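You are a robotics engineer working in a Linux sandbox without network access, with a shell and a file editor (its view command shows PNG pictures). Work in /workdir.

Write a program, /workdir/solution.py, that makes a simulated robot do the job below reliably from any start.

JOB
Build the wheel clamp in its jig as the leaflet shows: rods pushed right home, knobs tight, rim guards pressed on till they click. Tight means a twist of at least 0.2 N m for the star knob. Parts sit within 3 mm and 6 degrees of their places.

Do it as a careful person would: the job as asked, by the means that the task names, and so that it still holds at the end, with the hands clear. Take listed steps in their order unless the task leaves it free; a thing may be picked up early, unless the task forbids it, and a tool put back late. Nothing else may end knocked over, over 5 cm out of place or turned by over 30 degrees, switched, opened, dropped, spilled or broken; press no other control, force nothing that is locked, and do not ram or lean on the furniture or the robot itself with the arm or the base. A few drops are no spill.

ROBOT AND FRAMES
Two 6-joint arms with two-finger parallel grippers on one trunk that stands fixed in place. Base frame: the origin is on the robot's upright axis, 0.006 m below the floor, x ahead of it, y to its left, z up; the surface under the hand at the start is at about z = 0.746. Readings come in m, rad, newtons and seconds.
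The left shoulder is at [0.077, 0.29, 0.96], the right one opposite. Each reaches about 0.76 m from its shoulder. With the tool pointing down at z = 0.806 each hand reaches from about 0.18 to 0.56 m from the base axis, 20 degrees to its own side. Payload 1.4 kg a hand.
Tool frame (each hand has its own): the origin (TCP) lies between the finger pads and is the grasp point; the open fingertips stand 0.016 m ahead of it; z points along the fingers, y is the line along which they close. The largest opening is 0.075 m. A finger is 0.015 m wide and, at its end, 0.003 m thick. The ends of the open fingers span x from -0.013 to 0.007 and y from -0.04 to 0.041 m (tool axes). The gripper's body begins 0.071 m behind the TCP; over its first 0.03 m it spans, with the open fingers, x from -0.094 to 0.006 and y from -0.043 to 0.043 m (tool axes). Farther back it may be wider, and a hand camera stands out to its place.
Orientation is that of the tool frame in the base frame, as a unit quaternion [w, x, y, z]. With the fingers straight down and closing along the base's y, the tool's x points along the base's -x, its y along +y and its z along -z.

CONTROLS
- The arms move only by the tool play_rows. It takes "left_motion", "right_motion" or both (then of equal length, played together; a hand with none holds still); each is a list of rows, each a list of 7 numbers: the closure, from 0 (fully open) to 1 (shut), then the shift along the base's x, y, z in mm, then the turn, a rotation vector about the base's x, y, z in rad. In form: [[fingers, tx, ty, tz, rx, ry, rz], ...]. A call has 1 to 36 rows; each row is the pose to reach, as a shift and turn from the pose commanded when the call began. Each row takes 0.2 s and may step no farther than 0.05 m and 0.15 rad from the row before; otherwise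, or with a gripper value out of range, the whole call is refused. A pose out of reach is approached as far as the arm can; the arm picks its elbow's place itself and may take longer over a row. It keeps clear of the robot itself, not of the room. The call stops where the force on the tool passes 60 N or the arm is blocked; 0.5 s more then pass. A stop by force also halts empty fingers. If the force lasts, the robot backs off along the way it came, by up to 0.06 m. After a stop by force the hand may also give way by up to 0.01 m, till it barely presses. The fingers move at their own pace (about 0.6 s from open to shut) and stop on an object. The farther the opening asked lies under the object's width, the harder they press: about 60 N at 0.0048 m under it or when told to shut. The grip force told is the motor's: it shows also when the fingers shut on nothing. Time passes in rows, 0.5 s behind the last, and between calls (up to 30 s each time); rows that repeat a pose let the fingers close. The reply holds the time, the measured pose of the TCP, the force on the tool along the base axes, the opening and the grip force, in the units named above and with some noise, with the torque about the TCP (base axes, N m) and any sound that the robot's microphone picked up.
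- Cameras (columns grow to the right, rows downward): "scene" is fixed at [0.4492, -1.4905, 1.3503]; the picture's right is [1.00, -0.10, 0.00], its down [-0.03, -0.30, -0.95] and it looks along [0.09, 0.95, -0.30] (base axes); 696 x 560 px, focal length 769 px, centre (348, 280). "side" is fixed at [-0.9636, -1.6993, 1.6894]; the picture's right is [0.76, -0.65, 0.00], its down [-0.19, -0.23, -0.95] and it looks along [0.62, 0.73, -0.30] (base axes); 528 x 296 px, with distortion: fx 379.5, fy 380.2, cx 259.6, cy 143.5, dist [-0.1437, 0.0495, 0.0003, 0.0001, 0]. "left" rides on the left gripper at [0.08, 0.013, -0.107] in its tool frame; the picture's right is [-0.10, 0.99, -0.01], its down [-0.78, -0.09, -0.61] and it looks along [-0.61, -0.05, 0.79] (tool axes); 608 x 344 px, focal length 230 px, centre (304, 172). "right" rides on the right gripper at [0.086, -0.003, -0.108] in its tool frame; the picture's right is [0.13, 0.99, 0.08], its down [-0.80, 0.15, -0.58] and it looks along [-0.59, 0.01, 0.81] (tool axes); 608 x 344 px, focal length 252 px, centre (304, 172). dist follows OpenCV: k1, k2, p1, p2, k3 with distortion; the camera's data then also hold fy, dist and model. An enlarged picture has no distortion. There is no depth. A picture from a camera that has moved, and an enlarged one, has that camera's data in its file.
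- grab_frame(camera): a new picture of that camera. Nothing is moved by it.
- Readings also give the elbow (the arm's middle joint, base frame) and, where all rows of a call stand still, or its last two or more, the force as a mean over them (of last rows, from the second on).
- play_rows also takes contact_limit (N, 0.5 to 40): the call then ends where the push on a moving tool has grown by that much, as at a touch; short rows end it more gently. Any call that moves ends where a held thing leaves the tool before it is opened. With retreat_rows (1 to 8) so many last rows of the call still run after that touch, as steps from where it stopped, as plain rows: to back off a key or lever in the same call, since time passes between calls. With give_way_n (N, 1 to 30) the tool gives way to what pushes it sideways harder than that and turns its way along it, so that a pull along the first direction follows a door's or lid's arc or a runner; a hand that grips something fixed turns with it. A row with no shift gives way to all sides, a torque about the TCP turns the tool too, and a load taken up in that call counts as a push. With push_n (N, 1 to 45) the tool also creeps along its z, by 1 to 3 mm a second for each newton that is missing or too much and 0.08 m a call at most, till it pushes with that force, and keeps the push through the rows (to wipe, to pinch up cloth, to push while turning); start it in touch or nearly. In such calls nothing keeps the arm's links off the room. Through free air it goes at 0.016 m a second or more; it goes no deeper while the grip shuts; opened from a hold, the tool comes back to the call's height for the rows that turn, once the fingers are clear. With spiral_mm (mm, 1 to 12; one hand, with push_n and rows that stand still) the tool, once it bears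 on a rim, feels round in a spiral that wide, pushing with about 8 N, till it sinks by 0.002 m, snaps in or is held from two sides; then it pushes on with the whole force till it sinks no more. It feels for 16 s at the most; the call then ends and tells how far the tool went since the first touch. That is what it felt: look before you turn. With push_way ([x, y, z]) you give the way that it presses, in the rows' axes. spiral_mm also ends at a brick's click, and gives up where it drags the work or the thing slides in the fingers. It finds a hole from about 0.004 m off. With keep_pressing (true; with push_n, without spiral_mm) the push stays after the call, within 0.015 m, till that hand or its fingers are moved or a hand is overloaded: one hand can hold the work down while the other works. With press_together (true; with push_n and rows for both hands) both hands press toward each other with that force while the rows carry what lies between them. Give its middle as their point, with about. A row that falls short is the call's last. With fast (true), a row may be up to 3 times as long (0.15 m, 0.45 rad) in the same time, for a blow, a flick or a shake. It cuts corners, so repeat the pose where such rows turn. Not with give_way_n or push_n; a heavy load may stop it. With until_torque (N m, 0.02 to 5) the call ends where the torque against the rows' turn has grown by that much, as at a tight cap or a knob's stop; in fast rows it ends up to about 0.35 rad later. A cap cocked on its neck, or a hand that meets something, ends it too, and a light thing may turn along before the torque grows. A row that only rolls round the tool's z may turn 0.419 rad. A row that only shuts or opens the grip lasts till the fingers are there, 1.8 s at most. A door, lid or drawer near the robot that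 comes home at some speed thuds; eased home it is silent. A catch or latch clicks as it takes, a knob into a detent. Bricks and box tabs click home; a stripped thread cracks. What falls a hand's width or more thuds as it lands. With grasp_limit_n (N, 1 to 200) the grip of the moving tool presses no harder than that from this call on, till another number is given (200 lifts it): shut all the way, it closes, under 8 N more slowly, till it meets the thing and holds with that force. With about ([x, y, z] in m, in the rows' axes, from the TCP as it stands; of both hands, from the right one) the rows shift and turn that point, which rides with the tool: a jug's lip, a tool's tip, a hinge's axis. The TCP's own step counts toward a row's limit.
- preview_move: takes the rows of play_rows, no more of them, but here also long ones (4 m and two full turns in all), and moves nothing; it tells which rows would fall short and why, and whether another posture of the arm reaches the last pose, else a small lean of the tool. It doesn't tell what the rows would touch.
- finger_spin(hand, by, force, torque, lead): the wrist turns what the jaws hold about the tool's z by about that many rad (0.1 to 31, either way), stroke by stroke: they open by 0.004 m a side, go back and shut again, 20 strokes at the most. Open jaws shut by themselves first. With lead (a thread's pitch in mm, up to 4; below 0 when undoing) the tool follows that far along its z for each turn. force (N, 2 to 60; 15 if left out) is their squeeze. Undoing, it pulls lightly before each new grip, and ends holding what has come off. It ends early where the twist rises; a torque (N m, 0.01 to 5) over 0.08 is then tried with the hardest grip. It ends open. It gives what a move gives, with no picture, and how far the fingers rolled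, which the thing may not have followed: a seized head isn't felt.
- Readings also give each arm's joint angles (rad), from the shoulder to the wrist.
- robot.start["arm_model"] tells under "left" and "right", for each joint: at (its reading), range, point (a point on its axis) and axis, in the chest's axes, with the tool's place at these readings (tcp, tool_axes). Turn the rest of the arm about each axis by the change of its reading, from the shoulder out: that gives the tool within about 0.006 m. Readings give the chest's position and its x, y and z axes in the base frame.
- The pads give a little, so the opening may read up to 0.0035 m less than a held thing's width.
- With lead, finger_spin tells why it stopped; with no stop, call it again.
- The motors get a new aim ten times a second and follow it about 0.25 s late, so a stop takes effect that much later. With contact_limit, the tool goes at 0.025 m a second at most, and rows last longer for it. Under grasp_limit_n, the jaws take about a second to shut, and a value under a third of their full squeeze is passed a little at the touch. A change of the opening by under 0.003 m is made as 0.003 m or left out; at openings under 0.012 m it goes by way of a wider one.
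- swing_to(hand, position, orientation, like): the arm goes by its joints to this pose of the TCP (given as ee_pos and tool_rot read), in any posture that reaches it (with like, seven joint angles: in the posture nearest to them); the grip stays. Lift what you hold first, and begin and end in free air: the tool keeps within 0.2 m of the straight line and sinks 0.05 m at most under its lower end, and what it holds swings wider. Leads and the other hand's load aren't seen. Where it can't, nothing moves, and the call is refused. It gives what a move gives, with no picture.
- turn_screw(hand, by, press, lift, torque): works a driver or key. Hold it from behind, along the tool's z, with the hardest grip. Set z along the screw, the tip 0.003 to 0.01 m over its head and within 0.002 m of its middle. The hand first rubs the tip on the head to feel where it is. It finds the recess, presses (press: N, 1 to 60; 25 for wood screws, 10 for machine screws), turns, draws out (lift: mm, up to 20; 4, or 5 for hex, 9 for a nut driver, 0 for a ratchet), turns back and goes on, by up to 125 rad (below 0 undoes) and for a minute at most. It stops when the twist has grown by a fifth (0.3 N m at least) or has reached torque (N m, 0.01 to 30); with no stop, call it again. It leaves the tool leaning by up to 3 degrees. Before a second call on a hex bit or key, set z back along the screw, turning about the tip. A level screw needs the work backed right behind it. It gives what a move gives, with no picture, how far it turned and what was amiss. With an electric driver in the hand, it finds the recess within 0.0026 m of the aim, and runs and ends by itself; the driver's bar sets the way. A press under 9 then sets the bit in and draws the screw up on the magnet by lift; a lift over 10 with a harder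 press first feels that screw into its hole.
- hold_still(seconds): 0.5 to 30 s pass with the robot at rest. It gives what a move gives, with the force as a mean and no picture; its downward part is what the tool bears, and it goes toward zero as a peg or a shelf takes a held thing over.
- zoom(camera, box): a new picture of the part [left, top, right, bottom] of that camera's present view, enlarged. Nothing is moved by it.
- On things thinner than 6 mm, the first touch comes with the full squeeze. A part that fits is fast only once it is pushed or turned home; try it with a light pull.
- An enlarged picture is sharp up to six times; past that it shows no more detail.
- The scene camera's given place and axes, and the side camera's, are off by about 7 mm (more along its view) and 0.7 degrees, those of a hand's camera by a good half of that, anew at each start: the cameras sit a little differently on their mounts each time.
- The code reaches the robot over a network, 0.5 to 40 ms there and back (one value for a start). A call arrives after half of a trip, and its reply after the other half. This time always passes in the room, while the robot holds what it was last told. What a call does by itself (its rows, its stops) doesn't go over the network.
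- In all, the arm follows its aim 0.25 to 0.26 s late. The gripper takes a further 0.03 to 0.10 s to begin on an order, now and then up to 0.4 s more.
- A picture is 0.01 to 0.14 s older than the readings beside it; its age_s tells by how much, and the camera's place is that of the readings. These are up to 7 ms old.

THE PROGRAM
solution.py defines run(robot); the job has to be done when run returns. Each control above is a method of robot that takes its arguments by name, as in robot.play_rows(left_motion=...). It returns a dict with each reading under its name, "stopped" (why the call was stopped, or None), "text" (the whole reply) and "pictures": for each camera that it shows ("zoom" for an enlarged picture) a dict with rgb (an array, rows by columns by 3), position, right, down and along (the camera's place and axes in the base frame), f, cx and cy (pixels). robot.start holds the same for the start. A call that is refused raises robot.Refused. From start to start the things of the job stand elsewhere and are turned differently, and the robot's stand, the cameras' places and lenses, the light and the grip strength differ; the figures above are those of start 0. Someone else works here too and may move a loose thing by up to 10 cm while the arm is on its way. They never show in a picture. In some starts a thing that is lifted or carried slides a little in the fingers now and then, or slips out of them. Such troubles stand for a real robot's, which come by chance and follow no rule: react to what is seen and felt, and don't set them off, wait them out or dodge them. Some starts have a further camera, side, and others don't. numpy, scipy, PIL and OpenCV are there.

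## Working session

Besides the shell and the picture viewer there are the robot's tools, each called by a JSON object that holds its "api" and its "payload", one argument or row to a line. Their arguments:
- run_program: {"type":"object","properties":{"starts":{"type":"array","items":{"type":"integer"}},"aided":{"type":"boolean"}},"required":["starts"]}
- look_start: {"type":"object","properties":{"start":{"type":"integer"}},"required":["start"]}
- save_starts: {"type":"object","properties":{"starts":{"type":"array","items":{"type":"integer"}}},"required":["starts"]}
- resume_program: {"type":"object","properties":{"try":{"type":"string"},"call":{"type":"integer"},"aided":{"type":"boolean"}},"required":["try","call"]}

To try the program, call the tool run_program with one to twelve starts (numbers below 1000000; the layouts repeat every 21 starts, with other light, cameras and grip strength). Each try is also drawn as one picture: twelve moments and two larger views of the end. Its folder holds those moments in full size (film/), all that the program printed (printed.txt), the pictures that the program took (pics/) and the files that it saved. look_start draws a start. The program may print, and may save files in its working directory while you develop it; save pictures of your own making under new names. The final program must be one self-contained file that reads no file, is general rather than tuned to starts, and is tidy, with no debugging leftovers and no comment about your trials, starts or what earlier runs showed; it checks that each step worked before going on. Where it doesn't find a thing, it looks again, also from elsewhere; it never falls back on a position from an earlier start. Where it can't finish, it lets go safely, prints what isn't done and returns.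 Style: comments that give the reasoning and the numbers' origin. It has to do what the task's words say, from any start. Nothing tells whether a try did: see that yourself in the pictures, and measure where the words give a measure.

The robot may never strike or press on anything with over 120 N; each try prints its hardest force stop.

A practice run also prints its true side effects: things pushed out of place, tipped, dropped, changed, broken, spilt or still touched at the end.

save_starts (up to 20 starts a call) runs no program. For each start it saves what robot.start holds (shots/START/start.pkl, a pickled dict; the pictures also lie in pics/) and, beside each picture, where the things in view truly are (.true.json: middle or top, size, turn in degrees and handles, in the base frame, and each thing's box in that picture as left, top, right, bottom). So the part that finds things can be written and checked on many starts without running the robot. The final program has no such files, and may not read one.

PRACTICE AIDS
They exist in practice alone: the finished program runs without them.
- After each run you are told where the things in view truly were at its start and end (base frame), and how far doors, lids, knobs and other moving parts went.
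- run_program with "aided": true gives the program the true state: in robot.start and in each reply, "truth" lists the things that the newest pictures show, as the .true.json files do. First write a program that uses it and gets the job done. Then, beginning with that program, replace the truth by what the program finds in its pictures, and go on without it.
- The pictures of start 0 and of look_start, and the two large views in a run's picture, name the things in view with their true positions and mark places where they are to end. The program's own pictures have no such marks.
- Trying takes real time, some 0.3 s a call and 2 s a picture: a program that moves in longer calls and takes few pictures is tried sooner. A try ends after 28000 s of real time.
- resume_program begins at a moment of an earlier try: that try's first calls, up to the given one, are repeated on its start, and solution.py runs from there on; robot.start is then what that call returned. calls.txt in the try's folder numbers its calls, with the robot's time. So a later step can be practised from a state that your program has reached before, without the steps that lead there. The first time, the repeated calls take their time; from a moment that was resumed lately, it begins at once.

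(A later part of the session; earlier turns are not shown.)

```bash
cd /workdir && cat src/85_handle.py exp/hook.py exp/res.py exp/full.py
```

```text
# ---------------------------------------------------------------------------------------------
# Handling. Every grip and every approach is measured again by the hand's camera from close by,
# because only things seen in one picture are known against each other to tenths of a mm.
# ---------------------------------------------------------------------------------------------

PAD = np.array([1.0, 0, 10])  # where the fingers hold a part, in the tool frame


def check_grip(arm):
    """The thinnest thing that is ever held is a stud of 6 mm."""
    if arm.gap < 2.5:
        thing, arm.load = arm.load, None
        raise Lost(thing, 'is not between the fingers')


def fit_hold(bench, arm, view, askew=False):
    """Measure how the load sits in the fingers. It can only slide and turn between the pads,
    unless it was taken askew."""
    check_grip(arm)
    if arm.load.name == 'guide rod':
        return
    shape, tool = arm.load.shape, arm.tool
    believed, pad = tool @ arm.hold, apply(tool, PAD)
    others = bench.hulls(arm.load, pad)
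    shift, turn = ((4, 4, 4), (20, 10, 20)) if askew else ((3, 0.3, 3), (0.7, 6, 0.7))
    prior = spread(shift, np.array(turn) * DEG, tool[:3, :3], pad - believed[:3, 3])
    trials = [a * tool[:3, 1] for a in range(-24, 25, 4)] + [a * EZ for a in range(-32, 33, 4) if askew]
    starts = [found for trial in trials for found in slide(shape, turned(believed, trial * DEG, pad), view, 10, 2, others)]
    starts = [believed] + [T for _, T in sorted(starts, key=rating)[-3:]]
    fit = max((refine(shape, T, [view], prior, others, 2, believed) for T in starts), key=lambda fit: fit.score)
    view.log['fits'].append((arm.load.name, fit.T))  #D
    P('  hold %.2f' % fit.score, fit.count, tw(lever(PAD - arm.hold[:3, 3]) @ twist_to(arm.hold, inv(tool) @ fit.T)), 'gap %.1f' % arm.gap)  #D
    if fit.score > FOUND:
        arm.hold = inv(tool) @ fit.T
    arm.load.T = tool @ arm.hold


def grasp(bench, move):
    """Close the fingers on a thing as planned. False if it lies otherwise than the plan assumed."""
    arm, thing = move.arm, move.thing
    grip = inv(thing.T) @ move.pick
    bench.park(bench.other(arm))
    arm.opening = move.gap
    bench.travel(arm, shifted(move.pick, HOVER * EZ))
    for height, reach in ((14, 14), (0, 4), (0, 3)):
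        view = arm.look(thing.corners, reach + 3)
        fit = locate(bench, thing, [view], reach)
        view.log['fits'].append((thing.name, fit.T))  #D
        P('  locate %.2f' % fit.score, fit.count, tw(twist_to(thing.T, fit.T)), 'dz %.1f' % (fit.raw[2, 3] - fit.T[2, 3]))  #D
        if fit.score > FOUND:
            thing.T = fit.T
        elif height:
            raise Lost(thing, 'is gone from its place')
        change = twist_to(move.pick, thing.T @ grip)
        if height and (norm(change[:3]) > 6 or norm(change[3:]) > 6 * DEG):
            return False
        arm.settle(shifted(thing.T @ grip, height * EZ), 1.0, 1.5, 3)
    arm.set_gap(0)
    arm.load, arm.hold, arm.clicked = thing, inv(grip), False
    check_grip(arm)
    return True


def lower(arm, height, lag=7.0):
    """Go down till the tool is at this height or trails its aim by `lag` mm, which takes about as
    many newtons; friction alone accounts for up to 4 mm. Returns how far it is left above."""
    while True:
        above, behind = arm.tool[2, 3] - height, arm.reading[2, 3] - arm.aim[2, 3]
        P('    lower above %.1f behind %.1f' % (above, behind), arm.force, (arm.reading - arm.aim)[:2, 3])  #D
        if above < 0.3 or behind > lag:
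            return above
        arm.shift(-min(max(above, 1.5), lag + 1.5 - behind) * EZ, 4)


def let_go(arm, gap):
    arm.load = None
    arm.set_gap(gap)
    arm.shift(HOVER * EZ, 8)


def present_grip(arm):
    """The pads give, so a part is about 2 mm wider than the opening reads."""
    return Grips([(0, arm.gap + 2, [inv(arm.hold)])])


def way_to_hold(bench, arm, place):
    """The best tool pose that has the load at a place, as it is now held, and the opening there."""
    tools, costs, gaps = best_tools(bench, arm, arm.load, place, present_grip(arm))
    if costs[0] == np.inf:
        raise Trouble(f'the {arm.load.name} cannot be put down as it is held')
    return tools[0], gaps[0]


def carry(bench, arm, place, shift):
    """Take the load to a place but for `shift`, and see there whether it has slid. Returns the
    tool's pose for the load being at the place, and how wide the fingers may open there."""
    bench.travel(arm, shifted(way_to_hold(bench, arm, place)[0], shift))
    fit_hold(bench, arm, arm.look(arm.load.corners, 12))
    tool, gap = way_to_hold(bench, arm, place)
    if norm(twist_to(arm.tool, tool)[3:]) > 6 * DEG:
        bench.travel(arm, shifted(tool, shift))
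    return tool, gap


def easiest_place(bench, arm, waiting=None):
    """Where the load is best laid as it is now held, so that it is easy to take again."""
    thing = arm.load
    costs = [(best_tools(bench, arm, thing, place, present_grip(arm))[1][0] + norm((place.T - thing.T)[:3, 3]) / 200, place)
             for place in free_places(bench, thing, thing.kind.rests, waiting)]
    costs = [(cost + Grasps(bench, thing, Place(place.T)).costs.min(), place)
             for cost, place in sorted(costs, key=rating)[:12]]
    if not costs:
        raise Trouble(f'there is no room to lay a {thing.name}')
    return min(costs, key=rating)[1]


def put_down(bench, arm, place):
    thing = arm.load
    tool, gap = carry(bench, arm, place, 20 * EZ)
    arm.settle(shifted(tool, 4 * EZ), 0.8, 2, 3)
    lower(arm, tool[2, 3] - 3, 4.5)
    let_go(arm, gap)
    thing.T = place.T
    view = arm.look(thing.corners, 20)
    fit = locate(bench, thing, [view], 18, fresh=True)
    view.log['fits'].append((thing.name, fit.T))  #D
    P('  put %.2f' % fit.score, fit.T[:3, 3] - place.T[:3, 3], fit.T[:3, 2], terr(thing))  #D
    if fit.score < FOUND:
        raise Lost(thing, 'did not stay where it was put')
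    thing.T = fit.T


def perform(bench, move, waiting=None):
    """Carry out a move. True if it leaves the part in the hand, ready for its seat."""
    arm = move.arm
    P('move', move.thing.name, move.thing.middle.round(), arm.side, '%.1f' % move.cost, '%.0f' % (angle(move.pick[:3, 2], -EZ) / DEG), *(('%.0f' % (angle(move.put[:3, 2], -EZ) / DEG), 'to', getattr(move.place, 'label', move.place.T[:3, 3].round())) if move.place else ['ROUGH']))  #D
    if not grasp(bench, move):
        return False
    arm.shift(HOVER * EZ, 8)
    fit_hold(bench, arm, arm.look(move.thing.corners, 12), askew=move.place is None)
    if not isinstance(move.place, Seat):
        put_down(bench, arm, move.place or easiest_place(bench, arm, waiting))
    return arm.load is not None


def make_room(bench, move):
    """Lay aside a part that stands in the way of a move. False if there is none."""
    blocker = move.blocker(bench)
    if blocker:
        perform(bench, plan(bench, [blocker], waiting=move), move)
    return blocker is not None


def bring(bench, seat):
    """Get a part for this seat into a hand, held so that it can be built in."""
    for _ in range(12):
        move = plan(bench, [thing for thing in bench.things if thing.loose and thing.name == seat.name], seat)
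        if not make_room(bench, move) and perform(bench, move):
            return move.arm
    raise Trouble(f'no {seat.name} could be brought')


def see_host(bench, seat, view):
    """How the thing that takes this seat's part appears shifted in a view, as a transform."""
    host, spot = seat.host.thing if seat.host else bench.jig, seat.T[:3, 3]
    others = bench.hulls(host, host.middle)
    prior = spread(1.5, 0.3 * DEG, pivot=spot - host.T[:3, 3])
    starts = [host.T] + [T for _, T in slide(host.shape, host.T, view, 6, 1, others, 2)]
    fit = max((refine(host.shape, T, [view], prior, others, believed=host.T) for T in starts), key=lambda fit: fit.score)
    view.log['fits'].append((host.name, fit.T))  #D
    P('  host %.2f' % fit.score, fit.count, tw(lever(spot - host.T[:3, 3]) @ twist_to(host.T, fit.T)))  #D
    return fit.T @ inv(host.T) if fit.score > FOUND else np.eye(4)


def offer(bench, arm, seat, home, short=0.0):
    """Steer the load by sight to 2.5 mm over the mouth of its seat, and `short` mm from there
    towards the camera. Returns the tool's pose for the load being home."""
    thing = arm.load
    for height in (6, 3, 2.5, 2.5, 2.5, 2.5, 2.5):
        view = arm.look(np.vstack([thing.corners, circle(24) + seat.T[:3, 3]]), 4)
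        fit_hold(bench, arm, view)
        goal = see_host(bench, seat, view) @ home
        back = unit((view.eye - goal[:3, 3]) * [1, 1, 0])
        miss = twist_to(thing.T, shifted(goal, (seat.depth + height) * EZ + short * back))
        P('  miss across %.2f along %.2f' % (np.cross(miss[:3], back)[2], -miss[:3] @ back), tw(miss)[2:])  #D
        sideways = abs(np.cross(miss[:3], back)[2])
        if height < 3 and sideways < 0.45 and norm(miss[:2]) < 1 and abs(miss[2]) < 3 and norm(miss[3:]) < 2 * DEG:
            break
        arm.shift(0.75 * miss, about=thing.T[:3, 3])
    return goal @ inv(arm.hold)


def insert(bench, arm, seat, enough):
    """Start a round part `enough` mm into its seat. Pictures tell left and right to 0.2 mm but
    distance only to 1 mm, so it lands short and slides on, lightly, till it drops in. Returns the
    tool's height for the part being home, and how wide the fingers may open there."""
    tool, gap = carry(bench, arm, seat, seat.way[0])
    home = tool @ arm.hold
    for short in (1.2, 2, 3, 0.5, 2, 4, -1):
        tool = offer(bench, arm, seat, home, short)
        ready, mouth = arm.aim, shifted(tool @ arm.hold, seat.depth * EZ)[:3, 3]
        onward = unit((mouth - (tool @ arm.mount)[:3, 3]) * [1, 1, 0])
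        for slide_on, sink in ((0, arm.load.T[2, 3] - mouth[2] + 2), (2, 2), (0.5, 2), (0, 2), (0, 2), (0, 2)):
            arm.shift(slide_on * onward - sink * EZ, 1.5)
            off = arm.load.T[:3, 3] - mouth
            P('  @ %.2f %.2f %.2f' % (np.cross(off, onward)[2], off @ onward, off[2]), 'behind %.1f' % (arm.reading - arm.aim)[2, 3], arm.force)  #D
            if norm(off[:2]) > 5:
                break
            if off[2] < -enough:
                return tool[2, 3], gap
        P('MISSED')  #D
        arm.shift(twist_to(arm.aim, shifted(ready, 8 * EZ)))
    raise Trouble(f'the {seat.label} does not go on')
# ---- dev hooks ----
import pickle, time, traceback, base64, zlib
np.set_printoptions(suppress=True,precision=2,linewidth=200)
LOG=[]; PLAY=[]; CKPT={}
class Rec:
    def __init__(s,robot): s.r=robot; s.start=robot.start; s.Refused=robot.Refused; s.n=0; s.clock=0; s.last=robot.start; s.truth=robot.start.get('truth')
    def __getattr__(s,k):
        def f(**kw):
            r=getattr(s.r,k)(**kw); s.n+=1; s.clock=r.get('clock',s.clock); s.last=r
            if r.get('truth') and r.get('pictures'): s.truth=r['truth']
            extra=[l for l in r['text'].split('\n') if l and not l.startswith(('left','right','clock','chest'))]
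            if extra and not r.get('pictures'): print('   #%d'%s.n,k,extra)
            return r
        return f
def P(*a): print('[%d %.0fs]'%(ROBOT.n,ROBOT.clock),*a)
def tw(t): return np.r_[t[:3],t[3:]/DEG]
_look=Arm.look
def look(self,*a,**k):
    v=_look(self,*a,**k); v.n=ROBOT.n
    LOG.append(dict(n=v.n,side=self.side,f=v.f,c=v.centre+.5,T=v.T,reading=v.reading,gap=self.gap,mount=self.mount,truth=ROBOT.last.get('truth'),fits=[])); v.log=LOG[-1]
    return v
Arm.look=look
def dev_run(body):
    def run(robot):
        global ROBOT
        ROBOT=Rec(robot); t=time.process_time()
        try: body(ROBOT)
        except Exception: print(traceback.format_exc())
        P('end; cpu %.0f'%(time.process_time()-t))
        pickle.dump(LOG,open('log.pkl','wb')); pickle.dump(PLAY,open('play.pkl','wb')); pickle.dump(CKPT,open('ckpt.pkl','wb')); print('\n'*3000)
    return run
_play=Arm.play
def play(self,aims,**k):
    try: _play(self,aims,**k)
    finally: PLAY.append(dict(n=ROBOT.n,side=self.side,aim=self.aim,reading=self.reading,force=self.force,torque=self.torque,gap=self.gap))
Arm.play=play
def state_of(b):
    return dict(firm=[s.firm for s in b.seats],lost=[t.lost for t in b.things],done=[k for k,s in enumerate(b.seats) if s.done],table=b.table,scale=b.scale,border=b.border,unseen=b.unseen,things=[(t.name,t.T,t.seat and b.seats.index(t.seat)) for t in b.things],
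        arms=[dict(errors=a.errors,told_mount=a.told_mount,aim=a.aim,opening=a.opening,hold=a.hold,load=a.load and b.things.index(a.load)) for a in b.arms],
        wide=[dict(f=a.wide['f'],cx=a.wide['cx'],cy=a.wide['cy'],shape=np.shape(a.wide['rgb'])) for a in b.arms])
def ckpt(b,tag): CKPT[ROBOT.n]=pickle.loads(pickle.dumps(state_of(b))); P('CKPT',tag)
def restore(robot):
    states=pickle.loads(zlib.decompress(base64.b64decode(BLOB)))
    c=min(states,key=lambda c:norm(np.subtract(c.get('key',0),robot.start['left_ee_pos']+robot.start['right_ee_pos'])))
    if 'key' not in c: robot.start['pictures']={s:dict(w,rgb=np.zeros(w['shape'],np.uint8),right=EX,down=EY,along=EZ,position=EX) for s,w in zip(('right','left'),c['wide'])}
    b=Bench(robot); b.table,b.scale,b.border,b.unseen=c['table'],c['scale'],c['border'],c['unseen']; b.kinds=make_kinds(b.scale)
    b.things=[Thing(b.kinds[n],T) for n,T,_ in c['things']]; b.jig=b.things[0]; b.seats=make_seats(b)
    for t,(_,_,k) in zip(b.things,c['things']):
        if k is not None: t.seat=b.seats[k]; t.seat.thing=t; t.seat.done=k in c.get('done',[k])
    for s,f in zip(b.seats,c.get('firm',[])): s.firm=f
    for t,f in zip(b.things,c.get('lost',[])): t.lost=f
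    for a,d in zip(b.arms,c['arms']):
        a.__dict__.update(d)
        if a.load is not None: a.load=b.things[a.load]
    return b
def true_of(th,truth=None):
    c=[t for t in truth or ROBOT.truth or [] if t['name']==th.name]
    return min(c,key=lambda t:norm(th.middle-1000*np.array(t['centre']))) if c else None
def terr(th):
    t=true_of(th); return (th.middle-1000*np.array(t['centre'])).round(1) if t else None
@dev_run
def run(robot):
    b=restore(robot); b.unseen=0
    try: free_hands(b)
    except Trouble as e: P('TROUBLE',e)
    for seat in [s for s in b.seats if not s.done][:COUNT]: persist(3,build_in,b,seat)
COUNT=1
run=dev_run(run)
```

```bash
cd /workdir && cat src/40_arm.py src/50_bench.py
```

```text
# ---------------------------------------------------------------------------------------------
# The arms. Link lengths and joint ranges are those of robot.start["arm_model"], put into a
# closed form: a turn about the upright, three pitch joints, a sideways joint and a roll.
# ---------------------------------------------------------------------------------------------

ARM_BASE = {'left': (60, 300, 960), 'right': (60, -300, 960)}
SHOULDER, UPPER_ARM, FOREARM, WRIST_LINK, ELBOW_BEND = 20, 264, 252.2, 73.8, 0.2398
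TOOL = at(44, 0, 166.6)  # the tool frame, seen from the middle of the wrist
# The elbow is kept a little short of straight, where it could flip over.
JOINT_LOW = np.array([-1.9, -1.536, ELBOW_BEND + 0.15, -1.536, -1.536, -2.059])
JOINT_HIGH = np.array([1.9, 2.059, 3.054, 1.536, 1.536, 2.059])
WIDEST_GAP = 75
STIFFNESS = np.array([335, 335, 335, 12, 12, 12])  # N m per rad of lag, by the force readings

# How an arm differs from its readings: joint offsets, sag of each joint per N m of its load, a
# twist of its whole working space and a twist of the camera on its bracket. These are the usual
# values and their spreads; the actual ones are measured at each start.
OFFSETS, SAG, SPACE_TWIST, CAMERA_TWIST = (slice(6 * k, 6 * k + 6) for k in range(4))
USUAL_ERRORS = np.r_[np.zeros(6), np.array([0, 0.03, 0.025, 0.35, 0.4, 0]) * DEG, np.zeros(12)]
ERROR_SPREAD = np.r_[np.array([0.7, 0.7, 0.7, 4, 4, 4, 0.01, 0.02, 0.02, 0.2, 0.4, 0.01]) * DEG,
                     15, 15, 15, np.full(3, 0.6 * DEG), 5, 5, 5, np.full(3, 0.4 * DEG)]
SPACE_MIDDLE = np.array([400, 0, -100])
# The twist of the space moves no joint by more than this, so it fades as the elbow straightens.
MOST_TWIST = 0.14


class Trouble(Exception):
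    """A step did not work out."""


class Lost(Trouble):
    """A part has to be looked for anew."""

    def __init__(self, thing, why):
        super().__init__(f'a {thing.name} {why}')
        thing.lost = True


def links(q):
    """The frames of the six joints and of the tool, seen from the arm's base."""
    q = np.moveaxis(np.asarray(q, float), -1, 0)
    steps = (spin(2, q[0]), at(x=SHOULDER) @ spin(1, q[1]),
             at(z=UPPER_ARM) @ spin(1, q[2] - ELBOW_BEND), at(z=FOREARM) @ spin(1, q[3] + ELBOW_BEND),
             at(z=WRIST_LINK) @ spin(0, q[4]), spin(2, q[5]), TOOL)
    return list(itertools.accumulate(steps, np.matmul))


def joints_for(T):
    """Joint angles for tool poses seen from the arm's base; too far gives a straight elbow."""
    wrist = T @ inv(TOOL)
    turn = np.arctan2(wrist[..., 1, 3], wrist[..., 0, 3])
    M = spin(2, -turn) @ wrist
    pitch = np.arctan2(M[..., 0, 2], M[..., 2, 2]) % (2 * math.pi)
    out = M[..., 0, 3] - SHOULDER - WRIST_LINK * np.sin(pitch)
    up = M[..., 2, 3] - WRIST_LINK * np.cos(pitch)
    bend = np.arccos(np.clip((out ** 2 + up ** 2 - UPPER_ARM ** 2 - FOREARM ** 2)
                             / (2 * UPPER_ARM * FOREARM), -1, 1))
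    lift = np.arctan2(out, up) - np.arctan2(FOREARM * np.sin(bend), UPPER_ARM + FOREARM * np.cos(bend))
    return np.stack([turn, lift, bend + ELBOW_BEND, pitch - lift - bend - ELBOW_BEND,
                     -np.arcsin(np.clip(M[..., 1, 2], -1, 1)),
                     np.arctan2(M[..., 1, 0], M[..., 1, 1])], -1)


def joint_twists(frames):
    """The tool's twist for a unit turn of each joint, one joint to a row."""
    points = np.stack([frame[..., :3, 3] for frame in frames], -2)
    axes = np.stack([frame[..., :3, k] for frame, k in zip(frames, (2, 1, 1, 1, 0, 2))], -2)
    return np.concatenate([np.cross(axes, points[..., 6:, :] - points[..., :6, :]), axes], -1)


def joint_errors(q, errors, most_twist=MOST_TWIST):
    """By how much the joints truly stand off their readings q."""
    frames = links(q)
    points, jacobian = np.stack([frame[..., :3, 3] for frame in frames], -2), joint_twists(frames)
    # Rough weights (kN) of the links behind each joint, taken at their middles.
    weights = 9.8e-3 * np.array([[0], [1.4], [1.0], [0.5], [0.4], [0.7]])
    middles = (points[..., :6, :] + points[..., 1:, :]) / 2
    middles[..., 4:, :] = points[..., 4:6, :] + frames[6][..., None, :3, 2] * [[20], [80]]
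    behind = np.triu(np.ones((6, 6)))
    moments = behind @ (weights * middles) - behind @ weights * points[..., :6, :]
    loads = (np.cross(moments, -EZ) * jacobian[..., 3:]).sum(-1)
    twist = errors[SPACE_TWIST] + np.zeros_like(loads)
    twist[..., :3] += np.cross(twist[..., 3:], points[..., 6, :] - SPACE_MIDDLE)
    twisted = np.linalg.solve(jacobian.swapaxes(-1, -2) + 1e-6 * np.eye(6), twist[..., None])[..., 0]
    twisted /= np.maximum(np.abs(twisted).max(-1, keepdims=True) / most_twist, 1)
    return errors[OFFSETS] + errors[SAG] * loads + twisted


def camera_pose(picture):
    axes = np.array([picture['right'], picture['down'], picture['along']]).T
    return pose(nearest_rotation(axes), 1000 * np.array(picture['position']))


def eased(count):
    """Fractions of a way for about `count` rows at full pace, with a soft start and end."""
    if count <= 1:
        return np.ones(1)
    paces = np.r_[0.35, 0.7, np.ones(math.ceil(max(count - 2, 0))), 0.65, 0.3]
    return np.cumsum(paces) / paces.sum()


class Arm:
    """One arm with its gripper and camera. `reading` and `aim` (the commanded pose) are in the
    robot's own terms; all other poses are true ones, with the arm's errors taken out."""

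    def __init__(self, robot, side):
        self.robot, self.side = robot, side
        self.base = at(*ARM_BASE[side])
        self.errors = USUAL_ERRORS.copy()
        self.clicked = False
        self.load, self.hold = None, None  # the thing in the fingers, and its pose in the tool frame
        self.take(robot.start)
        self.aim, self.opening = self.reading, self.gap
        self.wide = robot.start['pictures'][side]
        self.told_mount = inv(self.reading) @ camera_pose(self.wide)

    def take(self, reply):
        w, x, y, z = reply[self.side + '_tool_rot']
        self.reading = pose(Rotation.from_quat([x, y, z, w]).as_matrix(),
                            1000 * np.array(reply[self.side + '_ee_pos']))
        self.gap = 1000 * reply[self.side + '_finger_gap']
        self.force = np.array(reply[self.side + '_force'], float)
        self.torque = np.array(reply[self.side + '_ft_torque'], float)
        self.stopped = reply.get('stopped')
        self.clicked |= any(word in reply.get('text', '') for word in ('click', 'snap'))
        if self.load:
            self.load.T = self.tool @ self.hold

    @property
    def mount(self):
        return inv(nudged(np.eye(4), self.errors[CAMERA_TWIST])) @ self.told_mount

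    def posture(self, reading):
        return joints_for(inv(self.base) @ reading)

    @property
    def q(self):
        return self.posture(self.reading)

    @property
    def lag(self):
        return norm((self.aim - self.reading)[:3, 3])

    @property
    def tool(self):
        return self.true_pose(self.reading)

    def true_pose(self, reading, most_twist=MOST_TWIST):
        q = joints_for(inv(self.base) @ reading)
        return self.base @ links(q + joint_errors(q, self.errors, most_twist))[6]

    def joints(self, T, rounds=3):
        """The joint readings at which the tool truly stands at T, and how far (rad) the nearest
        joint then is from its limit: below zero, T is out of reach."""
        true = joints_for(inv(self.base) @ T)
        q = true - self.errors[OFFSETS]
        for _ in range(rounds):
            q = true - joint_errors(q, self.errors)
        slack = np.minimum(q - JOINT_LOW, JOINT_HIGH - q).min(-1)
        return q, np.minimum(slack, 3 * (true[..., 2] - ELBOW_BEND - 0.05))

    def skeleton(self, q):
        """Points from the elbow to the fingers; no part of the arm is over 65 mm from them."""
        frames = [self.base @ frame for frame in links(q)]
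        elbow, bend, wrist = (frame[..., :3, 3] for frame in frames[2:5])
        hand = [frames[6][..., :3, :] @ (x, 0, z, 1) for x, z in ((-50, -90), (70, -115), (-20, -35))]
        return np.stack([*np.linspace(elbow, bend, 5), wrist, *hand], -2)

    def hulls(self):
        """Solids round the whole hand, which the other camera cannot see past."""
        wrist = Hull([circle(50, z, 8) - 44 * EX for z in (-220, -90)])
        camera = Hull(apply(self.mount, [rectangle(16, 16, z) for z in (-28, 2)]))
        return [hull.moved(self.tool, 2) for hull in finger_hulls(self.gap) + [wrist, camera]]

    def play(self, path, trail=math.inf, **options):
        """Play one row for each set of joint readings, in calls so short that no turn in them nears
        180 degrees. After a row that falls short the robot counts from another pose, so rows are
        kept in reach, and an arm that ends over `trail` mm off takes its bearings anew."""
        closure = float(np.clip(1 - self.opening / WIDEST_GAP, 0, 1))
        aims = self.base @ links(np.clip(path, JOINT_LOW - 0.02, JOINT_HIGH + 0.02))[6]
        for first in range(0, len(aims), 30):
            part = aims[first:first + 30]
            rows = [[closure, *twist_to(self.aim, aim).tolist()] for aim in part]
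            self.take(self.robot.play_rows(**{self.side + '_motion': rows}, **options))
            self.aim = part[-1]
            if self.stopped or self.lag > trail:
                self.aim = self.reading
                raise Trouble(f'the {self.side} arm did not get there ({self.stopped or "it fell short"})')

    def follow(self, path, pace=1.0):
        """Move through closely spaced joint readings, at `pace` times 28 mm or 0.1 rad a row."""
        aims = self.base @ links(path)[6]
        steps = [twist_to(a, b) for a, b in zip(aims, aims[1:])]
        rows = np.cumsum([0] + [max(norm(s[:3]) / 28, norm(s[3:]) / 0.1, joint / 0.1, 1e-6) / pace
                                for s, joint in zip(steps, np.abs(np.diff(path, axis=0)).max(1))])
        path = np.column_stack([np.interp(eased(rows[-1]) * rows[-1], rows, q) for q in path.T])
        self.play(path, trail=25)

    def shift(self, twist, pace=12.0, about=None):
        """Move the aim by a shift (3 numbers) or a twist (6), at `pace` mm a row."""
        twist = np.r_[twist, np.zeros(6 - len(twist))]
        count = max(norm(twist[:3]), 150 * norm(twist[3:])) / pace
        pivot = self.aim[:3, 3] + (0 if about is None else about - self.tool[:3, 3])
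        self.play(self.posture([shifted(turned(self.aim, t * twist[3:], pivot), t * twist[:3]) for t in eased(count)]))

    def reading_for(self, T):
        q, slack = self.joints(T)
        if np.min(slack) < -0.04:
            raise Trouble(f'out of the {self.side} arm\'s reach')
        return self.base @ links(q)[6]

    def go(self, T, pace=12.0):
        """Aim straight at T. The soft joints then rest a few mm short of it."""
        self.shift(twist_to(self.aim, self.reading_for(T)), pace)

    def settle(self, T, within=1.0, rise=1.5, tries=3, point=(0, 0, 0), square=1.2 * DEG):
        """Correct the aim till the tool is at T, and with it a point that rides on it: `within` mm
        sideways and `rise` mm in height. Each move errs anew by some 0.5 mm, so later ones count less."""
        wanted = self.reading_for(T) @ at(*point)
        for attempt in range(tries):
            miss = twist_to(self.reading @ at(*point), wanted)
            if norm(miss[3:]) < square:
                if norm(miss[:2]) < within and abs(miss[2]) < rise:
                    return
                miss[3:] /= 3
            self.shift(miss * (0.95 if attempt == 0 or norm(miss[:3]) > 3 else 0.65), about=apply(self.tool, point))

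    def push(self, T, force, torque=(0, 0, 0), rows=4):
        """Aim so that the tool, if it is held at T, presses with this force and torque. Just
        aiming deeper would not do: the wrist is so soft that it only pushes along the fingers."""
        q = self.joints(T)[0]
        q += joint_twists(links(q)) @ np.r_[np.divide(force, 1000), torque] / STIFFNESS
        first = self.posture(self.aim)
        rows = max(rows, math.ceil(np.abs(q - first).sum() / 0.1))
        self.play(np.linspace(first, q, rows + 1)[1:])

    def set_gap(self, gap, squeeze=200):
        """Open or shut the fingers; they press with at most `squeeze` N."""
        self.opening = min(gap, WIDEST_GAP)
        self.play(self.posture([self.aim]), grasp_limit_n=squeeze)

    def view(self, picture=None, tool=None):
        """The view that a picture gives, or without one the view to expect from a tool pose."""
        lens = picture or self.wide
        if picture:
            self.reading = camera_pose(picture) @ inv(self.told_mount)
        blockers = [hull.moved(inv(self.mount), 1.2) for hull in finger_hulls(self.gap)]
        view = View(np.asarray(lens['rgb']), lens['f'], lens['cx'], lens['cy'],
                    (self.tool if tool is None else tool) @ self.mount, blockers)
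        view.arm, view.reading = self, self.reading
        return view

    def look(self, points=None, margin=8.0):
        """Take a picture, enlarged so that it just holds the points with `margin` mm round them."""
        if points is None:
            return self.view(self.robot.grab_frame(camera=self.side)['pictures'][self.side])
        wide = self.view()
        pixels = np.clip(wide.project(points) + 0.5, 0, wide.size)
        border = margin * wide.f / max(apply(inv(wide.T), points)[:, 2].mean(), 50)
        low, high = pixels.min(0) - border, pixels.max(0) + border
        size = wide.size * np.clip(((high - low) / wide.size).max(), 1 / 6, 1)
        corner = np.clip((low + high - size) / 2, 0, wide.size - size)
        reply = self.robot.zoom(camera=self.side, box=[*corner.tolist(), *(corner + size).tolist()])
        return self.view(reply['pictures']['zoom'])


# ---------------------------------------------------------------------------------------------
# The bench: what stands where, and how a hand gets about without touching it.
# ---------------------------------------------------------------------------------------------

ROOMY = 21.0  # mm of clearance beyond which more is of no use
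UNSEEN = 90.0  # the tallest loose part, a claw, stands under this height even on a plate
SIGHT = 18 * DEG  # the middle of the camera's free sight, from the tool's z towards the fingers


class Bench:
    def __init__(self, robot):
        self.arms = [Arm(robot, 'right'), Arm(robot, 'left')]
        self.scale = 1.0
        self.kinds = make_kinds(self.scale)
        self.things, self.seats = [], []
        self.jig = None
        self.table = 746.0  # as the task gives it, till it is measured
        self.border = None  # of the mat, as lines
        self.unseen = UNSEEN  # the height up to which unknown things may stand on the bench

    def on_mat(self, points):
        """How far points lie inside the mat's border."""
        return -(points[..., :2] @ self.border[:, :2].T + self.border[:, 2]).max(-1)

    def but(self, thing):
        return [other for other in self.things if other is not thing]

    def hulls(self, without=None, near=None):
        """The solids that may hide something; with `near`, only those within 200 mm of it."""
        return [hull.moved(thing.T) for thing in self.but(without)
                if near is None or thing.distance(near[None], 0)[0] < 200
                for hull in thing.shape.hulls]

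    def clearance(self, tools, balls, things, table=True):
        """For each tool pose, the least distance of the balls that ride on it from the things."""
        centres = (tools[:, :3].transpose(1, 0, 2).reshape(-1, 4)
                   @ np.vstack([balls[:, :3].T, np.ones(len(balls))])).reshape(3, -1)
        radii = np.tile(balls[:, 3], len(tools))
        lows, highs = centres - radii - ROOMY, centres + radii + ROOMY
        free = ROOMY + np.minimum(lows[2] - self.table - self.unseen, 0) * table
        least, most = lows.min(1, initial=np.inf), highs.max(1, initial=-np.inf)
        for thing in things:
            low, high = thing.box
            if (least < high).all() and (most > low).all():
                near = np.flatnonzero((lows[2] < high[2]) & (lows[1] < high[1]) & (highs[1] > low[1])
                                      & (lows[0] < high[0]) & (highs[0] > low[0]))
                gaps = thing.distance(centres[:, near].T, ROOMY + radii[near]) - radii[near]
                free[near] = np.minimum(free[near], gaps)
        return free.reshape(len(tools), len(balls)).min(1)

    def other(self, arm):
        return self.arms[arm is self.arms[0]]

    def apart(self, arm, q):
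        """For each posture, how far the arm stays from the other one."""
        other = self.other(arm).skeleton(self.other(arm).q)
        return np.linalg.norm(arm.skeleton(q)[:, :, None] - other, axis=3).min((1, 2)) - 2 * 65

    def balls(self, arm, gap=None):
        """The hand and what it holds, as balls in the tool frame."""
        balls = hand_balls(max(arm.gap, arm.opening) if gap is None else gap, arm.mount)
        if arm.load is None:
            return balls
        return np.vstack([balls, arm.load.kind.balls(arm.hold)])

    def route(self, arm, T):
        """Joint readings that take the tool to T: up, across and down, as low as is safe."""
        balls = self.balls(arm)
        ends = np.array([arm.true_pose(arm.aim), T])
        first, last = arm.posture([arm.aim, arm.reading_for(T)])
        best = (-math.inf, None)
        for height in self.table + np.array([0, 60, 90, 120, 150, 180, 220, 270]):
            for drawn_in in (0, 0.15, 0.35):
                over = ends.copy()
                over[:, 2, 3] = np.maximum(over[:, 2, 3], height)
                over[:, :2, 3] += drawn_in * (arm.base[:2, 3] - over[:, :2, 3])
                stops = [first, *np.clip(arm.joints(over)[0], JOINT_LOW + 0.03, JOINT_HIGH - 0.03), last]
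                path = np.vstack([np.linspace(a, b, 2 + int(np.abs(b - a).max() / 0.025))
                                  for a, b in zip(stops, stops[1:])])
                tools = arm.true_pose(arm.base @ links(path)[6])
                free = np.minimum(self.clearance(tools, balls, self.but(arm.load)), self.apart(arm, path))
                gone = np.cumsum(np.r_[0, np.linalg.norm(np.diff(tools[:, :3, 3], axis=0), axis=1)])
                # The ends may be tight; away from them the path has to gain room, up to 18 mm.
                needed = np.minimum(np.minimum(free[0] + gone / 5, free[-1] + (gone[-1] - gone) / 5) - 2, 18)
                spare = (free - needed).min()
                if spare >= 0:
                    return path
                if spare > best[0] and free.min() > min(free[0], free[-1], 6) - 3:
                    best = (spare, path)
        if best[1] is None:
            raise Trouble(f'no free way for the {arm.side} hand')
        return best[1]

    def travel(self, arm, T):
        arm.follow(self.route(arm, T))
        # In free air friction accounts for 5 mm of lag at most; more is a lasting offset.
        if arm.lag > 7:
            arm.aim = arm.reading

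    def park(self, arm):
        """Hold a hand high over its own side of the bench, out of the other one's way."""
        outward = math.copysign(25 * DEG, arm.base[1, 3])
        T = arm.base @ spin(2, outward) @ at(260, 0, 0) @ facing(0, 15 * DEG)
        if norm(twist_to(arm.tool, T)[:3]) > 30:
            self.travel(arm, T)

    def viewpoints(self, arm, point, distances, slopes, rolls=(0,)):
        """Reachable, free tool poses that show a point in the camera's free sight, along lines
        `slopes` degrees from the upright. Returns them with their joint readings."""
        grid = np.array(list(itertools.product(distances, slopes, range(-180, 180, 15), rolls)), float)
        slope, towards, roll = grid[:, 1:].T * DEG
        tools = facing(towards, slope) @ spin(2, roll)
        tools[:, :3, 3] = point - grid[:, :1] * tools[:, :3, 2]
        tools = tools @ spin(1, SIGHT) @ at(*-arm.mount[:3, 3])
        q, slack = arm.joints(tools)
        good = (slack > 0.1) & (tools[:, 0, 3] > 170) & (np.abs(q[:, 0]) < 1.3) & (self.apart(arm, q) > 30)
        good[good] = self.clearance(tools[good], self.balls(arm), self.but(arm.load)) > 20
        return tools[good], q[good]

    def vantage(self, arm, thing, marks, dislike):
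        """The best tool pose from which the camera sees these points of a thing, and its cost."""
        middle = marks.mean(0)
        tools, q = self.viewpoints(arm, middle, (220, 280, 340, 400), (10, 25, 40, 55, 65), (-75, 0, 75))
        eyes = (tools @ arm.mount)[:, :3, 3]
        costs = (np.linalg.norm(eyes - middle, axis=1) / 150 + np.abs(q[:, 4:]).sum(1) + dislike(unit(eyes - middle))
                 + np.linalg.norm(tools[:, :3, 3] - arm.tool[:3, 3], axis=1) / 500)
        hulls = self.hulls(thing, middle) + self.other(arm).hulls()
        best = (math.inf, None)
        for k in np.argsort(costs):
            if costs[k] < best[0]:
                best = min(best, (costs[k] + 8 * hidden(eyes[k], marks, hulls).mean(), tools[k]), key=rating)
        return best

    def face(self, thing, marks, dislike, arms=None):
        """Bring whichever camera does it best into sight of these points, and return its arm.
        `dislike` gives a cost for each direction from the points to the camera."""
        cost, T, arm = min(((*self.vantage(arm, thing, marks, dislike), arm) for arm in arms or self.arms), key=rating)
        if T is None:
            raise Trouble('no camera can get near enough')
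        if not arms:
            self.park(self.other(arm))
        self.travel(arm, T)
        return arm
```

```bash
cd /workdir && for n in 6 3 16; do echo == $n; tools/pr 028 $n 4000 | grep -E 'TROUBLE|move|MISSED|seated|short|heard|stopped|Stopped|Error' | cut -c1-170 | awk '/rod short/{c++; if(c>3) next} {print}' | head -40; done
```

```text
== 6
[211 356s] move end bracket [542. 392. 751.] left 4.4 25 25 to end bracket
[245 385s] seated 0.42 [-0.63 -0.05  0.99  0.09  0.22 -0.08] [ 2.6  1.6 -4.8]
[245 385s] move head carriage [416. 375. 758.] left 5.3 30 30 to head carriage
[280 420s] seated 0.50 [-0.18  0.05  0.52  0.39 -0.39 -0.28] [ 1.8 -0.3 -3.9]
[280 420s] move sliding bracket [732. 438. 758.] left 11.8 55 ROUGH
[301 448s] move sliding bracket [430. 464. 758.] left 9.3 45 45 to sliding bracket
[336 477s] seated 0.54 [ 0.23  0.11  0.09  0.31 -0.07  0.11] [ 1.9 -0.7 -3.9]
[336 477s] move guide rod [387.  67. 742.] right 5.1 10 31 to far guide rod
[387 557s] short 1.5
[409 595s] rod short 0.0 seen 0.9 score 0.82 1
[409 595s] move guide rod [518.  73. 738.] left 1243.5 19 ROUGH
[434 632s] TROUBLE a guide rod did not stay where it was put
[446 653s] move guide rod [419. 449. 742.] left 9.9 30 30 to [ 510. -130.  742.]
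[448 658s] TROUBLE a guide rod is gone from its place
[617 943s] TROUBLE a guide rod was not found
[688 1054s] move guide rod [480. 516. 755.] left 9.8 30 30 to [ 510. -130.  742.]
[690 1058s] TROUBLE a guide rod is gone from its place
[861 1348s] TROUBLE a guide rod was not found
[1030 1656s] TROUBLE a guide rod was not found
Stopped: a guide rod was not found. Not done: near guide rod, star knob of the head carriage, star knob of the sliding bracket, far claw of the end bracket, far claw of t
== 3
[136 243s] move end bracket [612. 431. 766.] left 8.5 35 35 to [349. 350. 751.]
[161 277s] move end bracket [349. 352. 766.] left 3.9 10 10 to end bracket
[189 309s] seated 0.47 [ 0.06 -0.72  1.36 -0.25  1.18 -0.23] [0.1 1.1 1.3]
[189 309s] move head carriage [436. 346. 773.] left 4.3 20 20 to head carriage
[223 344s] seated 0.56 [-0.21  0.04  1.    0.11 -0.06  0.43] [ 0.1 -0.6  1.3]
[223 344s] move sliding bracket [600. 257. 773.] left 6.8 40 40 to sliding bracket
[253 380s] seated 0.58 [ 0.13 -0.15  0.4  -0.23 -0.08  0.02] [ 0.2 -1.7  1.3]
[253 380s] move guide rod [314.  47. 758.] right 3.8 0 10 to far guide rod
[256 391s] move guide rod [305.  48. 758.] right 3.8 0 10 to far guide rod
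[268 405s] TROUBLE the right arm did not get there (it fell short)
Trying again: the right arm did not get there (it fell short)
[271 407s] TROUBLE the guide rod cannot be put down as it is held
[275 410s] TROUBLE the guide rod cannot be put down as it is held
[279 414s] TROUBLE the guide rod cannot be put down as it is held
[283 418s] TROUBLE the guide rod cannot be put down as it is held
[287 421s] TROUBLE the guide rod cannot be put down as it is held
Stopped: the guide rod cannot be put down as it is held. Not done: far guide rod, near guide rod, star knob of the head carriage, star knob of the sliding bracket, far cl
== 16
[139 254s] move end bracket [689. 276. 741.] left 0.8 40 ROUGH
[160 282s] move end bracket [418. 463. 748.] left 0.2 20 ROUGH
[180 302s] move end bracket [406. 461. 748.] left 0.2 20 ROUGH
[201 321s] move end bracket [408. 461. 748.] left 0.2 20 ROUGH
[222 340s] move end bracket [407. 460. 748.] left 0.2 20 ROUGH
[242 357s] move end bracket [407. 460. 748.] left 0.2 20 ROUGH
[266 378s] move end bracket [407. 460. 748.] left 0.2 20 ROUGH
[283 394s] move end bracket [407. 460. 748.] left 0.2 20 ROUGH
[305 412s] move end bracket [406. 458. 748.] left 0.2 20 ROUGH
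[329 433s] move end bracket [407. 461. 748.] left 0.2 20 ROUGH
[348 451s] move end bracket [408. 461. 748.] left 0.2 20 ROUGH
[368 469s] move end bracket [405. 462. 748.] left 0.2 20 ROUGH
[387 486s] TROUBLE no end bracket could be brought
[389 489s] move end bracket [407. 461. 748.] left 0.2 20 ROUGH
[411 509s] move end bracket [407. 461. 748.] left 0.2 20 ROUGH
[433 528s] move end bracket [407. 460. 748.] left 0.2 20 ROUGH
[451 546s] move end bracket [407. 460. 748.] left 0.2 20 ROUGH
[472 563s] move end bracket [408. 461. 748.] left 0.2 20 ROUGH
[495 583s] move end bracket [406. 461. 748.] left 0.2 20 ROUGH
[514 601s] move end bracket [407. 461. 748.] left 0.2 20 ROUGH
   #524 play_rows ['stopped in row 7 (left hand): the held thing left the tool; the commanded pose is now the measured one']
[524 610s] TROUBLE the left arm did not get there (stopped in row 7 (left hand): the held thing left the tool; the commanded pose is now the measured one)
Trying again: the left arm did not get there (stopped in row 7 (left hand): the held thing left the tool; the commanded pose is now the measured one)
[527 612s] TROUBLE a end bracket is not between the fingers
[537 630s] move end bracket [407. 463. 741.] left 0.2 20 ROUGH
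[557 650s] move end bracket [407. 461. 748.] left 0.2 20 ROUGH
[576 668s] move end bracket [407. 461. 748.] left 0.2 20 ROUGH
   #586 play_rows ['stopped in row 6 (left hand): the held thing left the tool; the commanded pose is now the measured one']
[586 676s] TROUBLE the left arm did not get there (stopped in row 6 (left hand): the held thing left the tool; the commanded pose is now the measured one)
Trying again: the left arm did not get there (stopped in row 6 (left hand): the held thing left the tool; the commanded pose is now the measured one)
[589 679s] TROUBLE a end bracket is not between the fingers
[599 697s] move end bracket [408. 464. 741.] left 0.2 20 ROUGH
[622 718s] move end bracket [404. 461. 748.] left 0.2 20 ROUGH
   #632 play_rows ['stopped in row 7 (left hand): the held thing left the tool; the commanded pose is now the measured one']
[632 727s] TROUBLE the left arm did not get there (stopped in row 7 (left hand): the held thing left the tool; the commanded pose is now the measured one)
Stopped: the left arm did not get there (stopped in row 7 (left hand): the held thing left the tool; the commanded pose is now the measured one). Not done: end bracket, h
```

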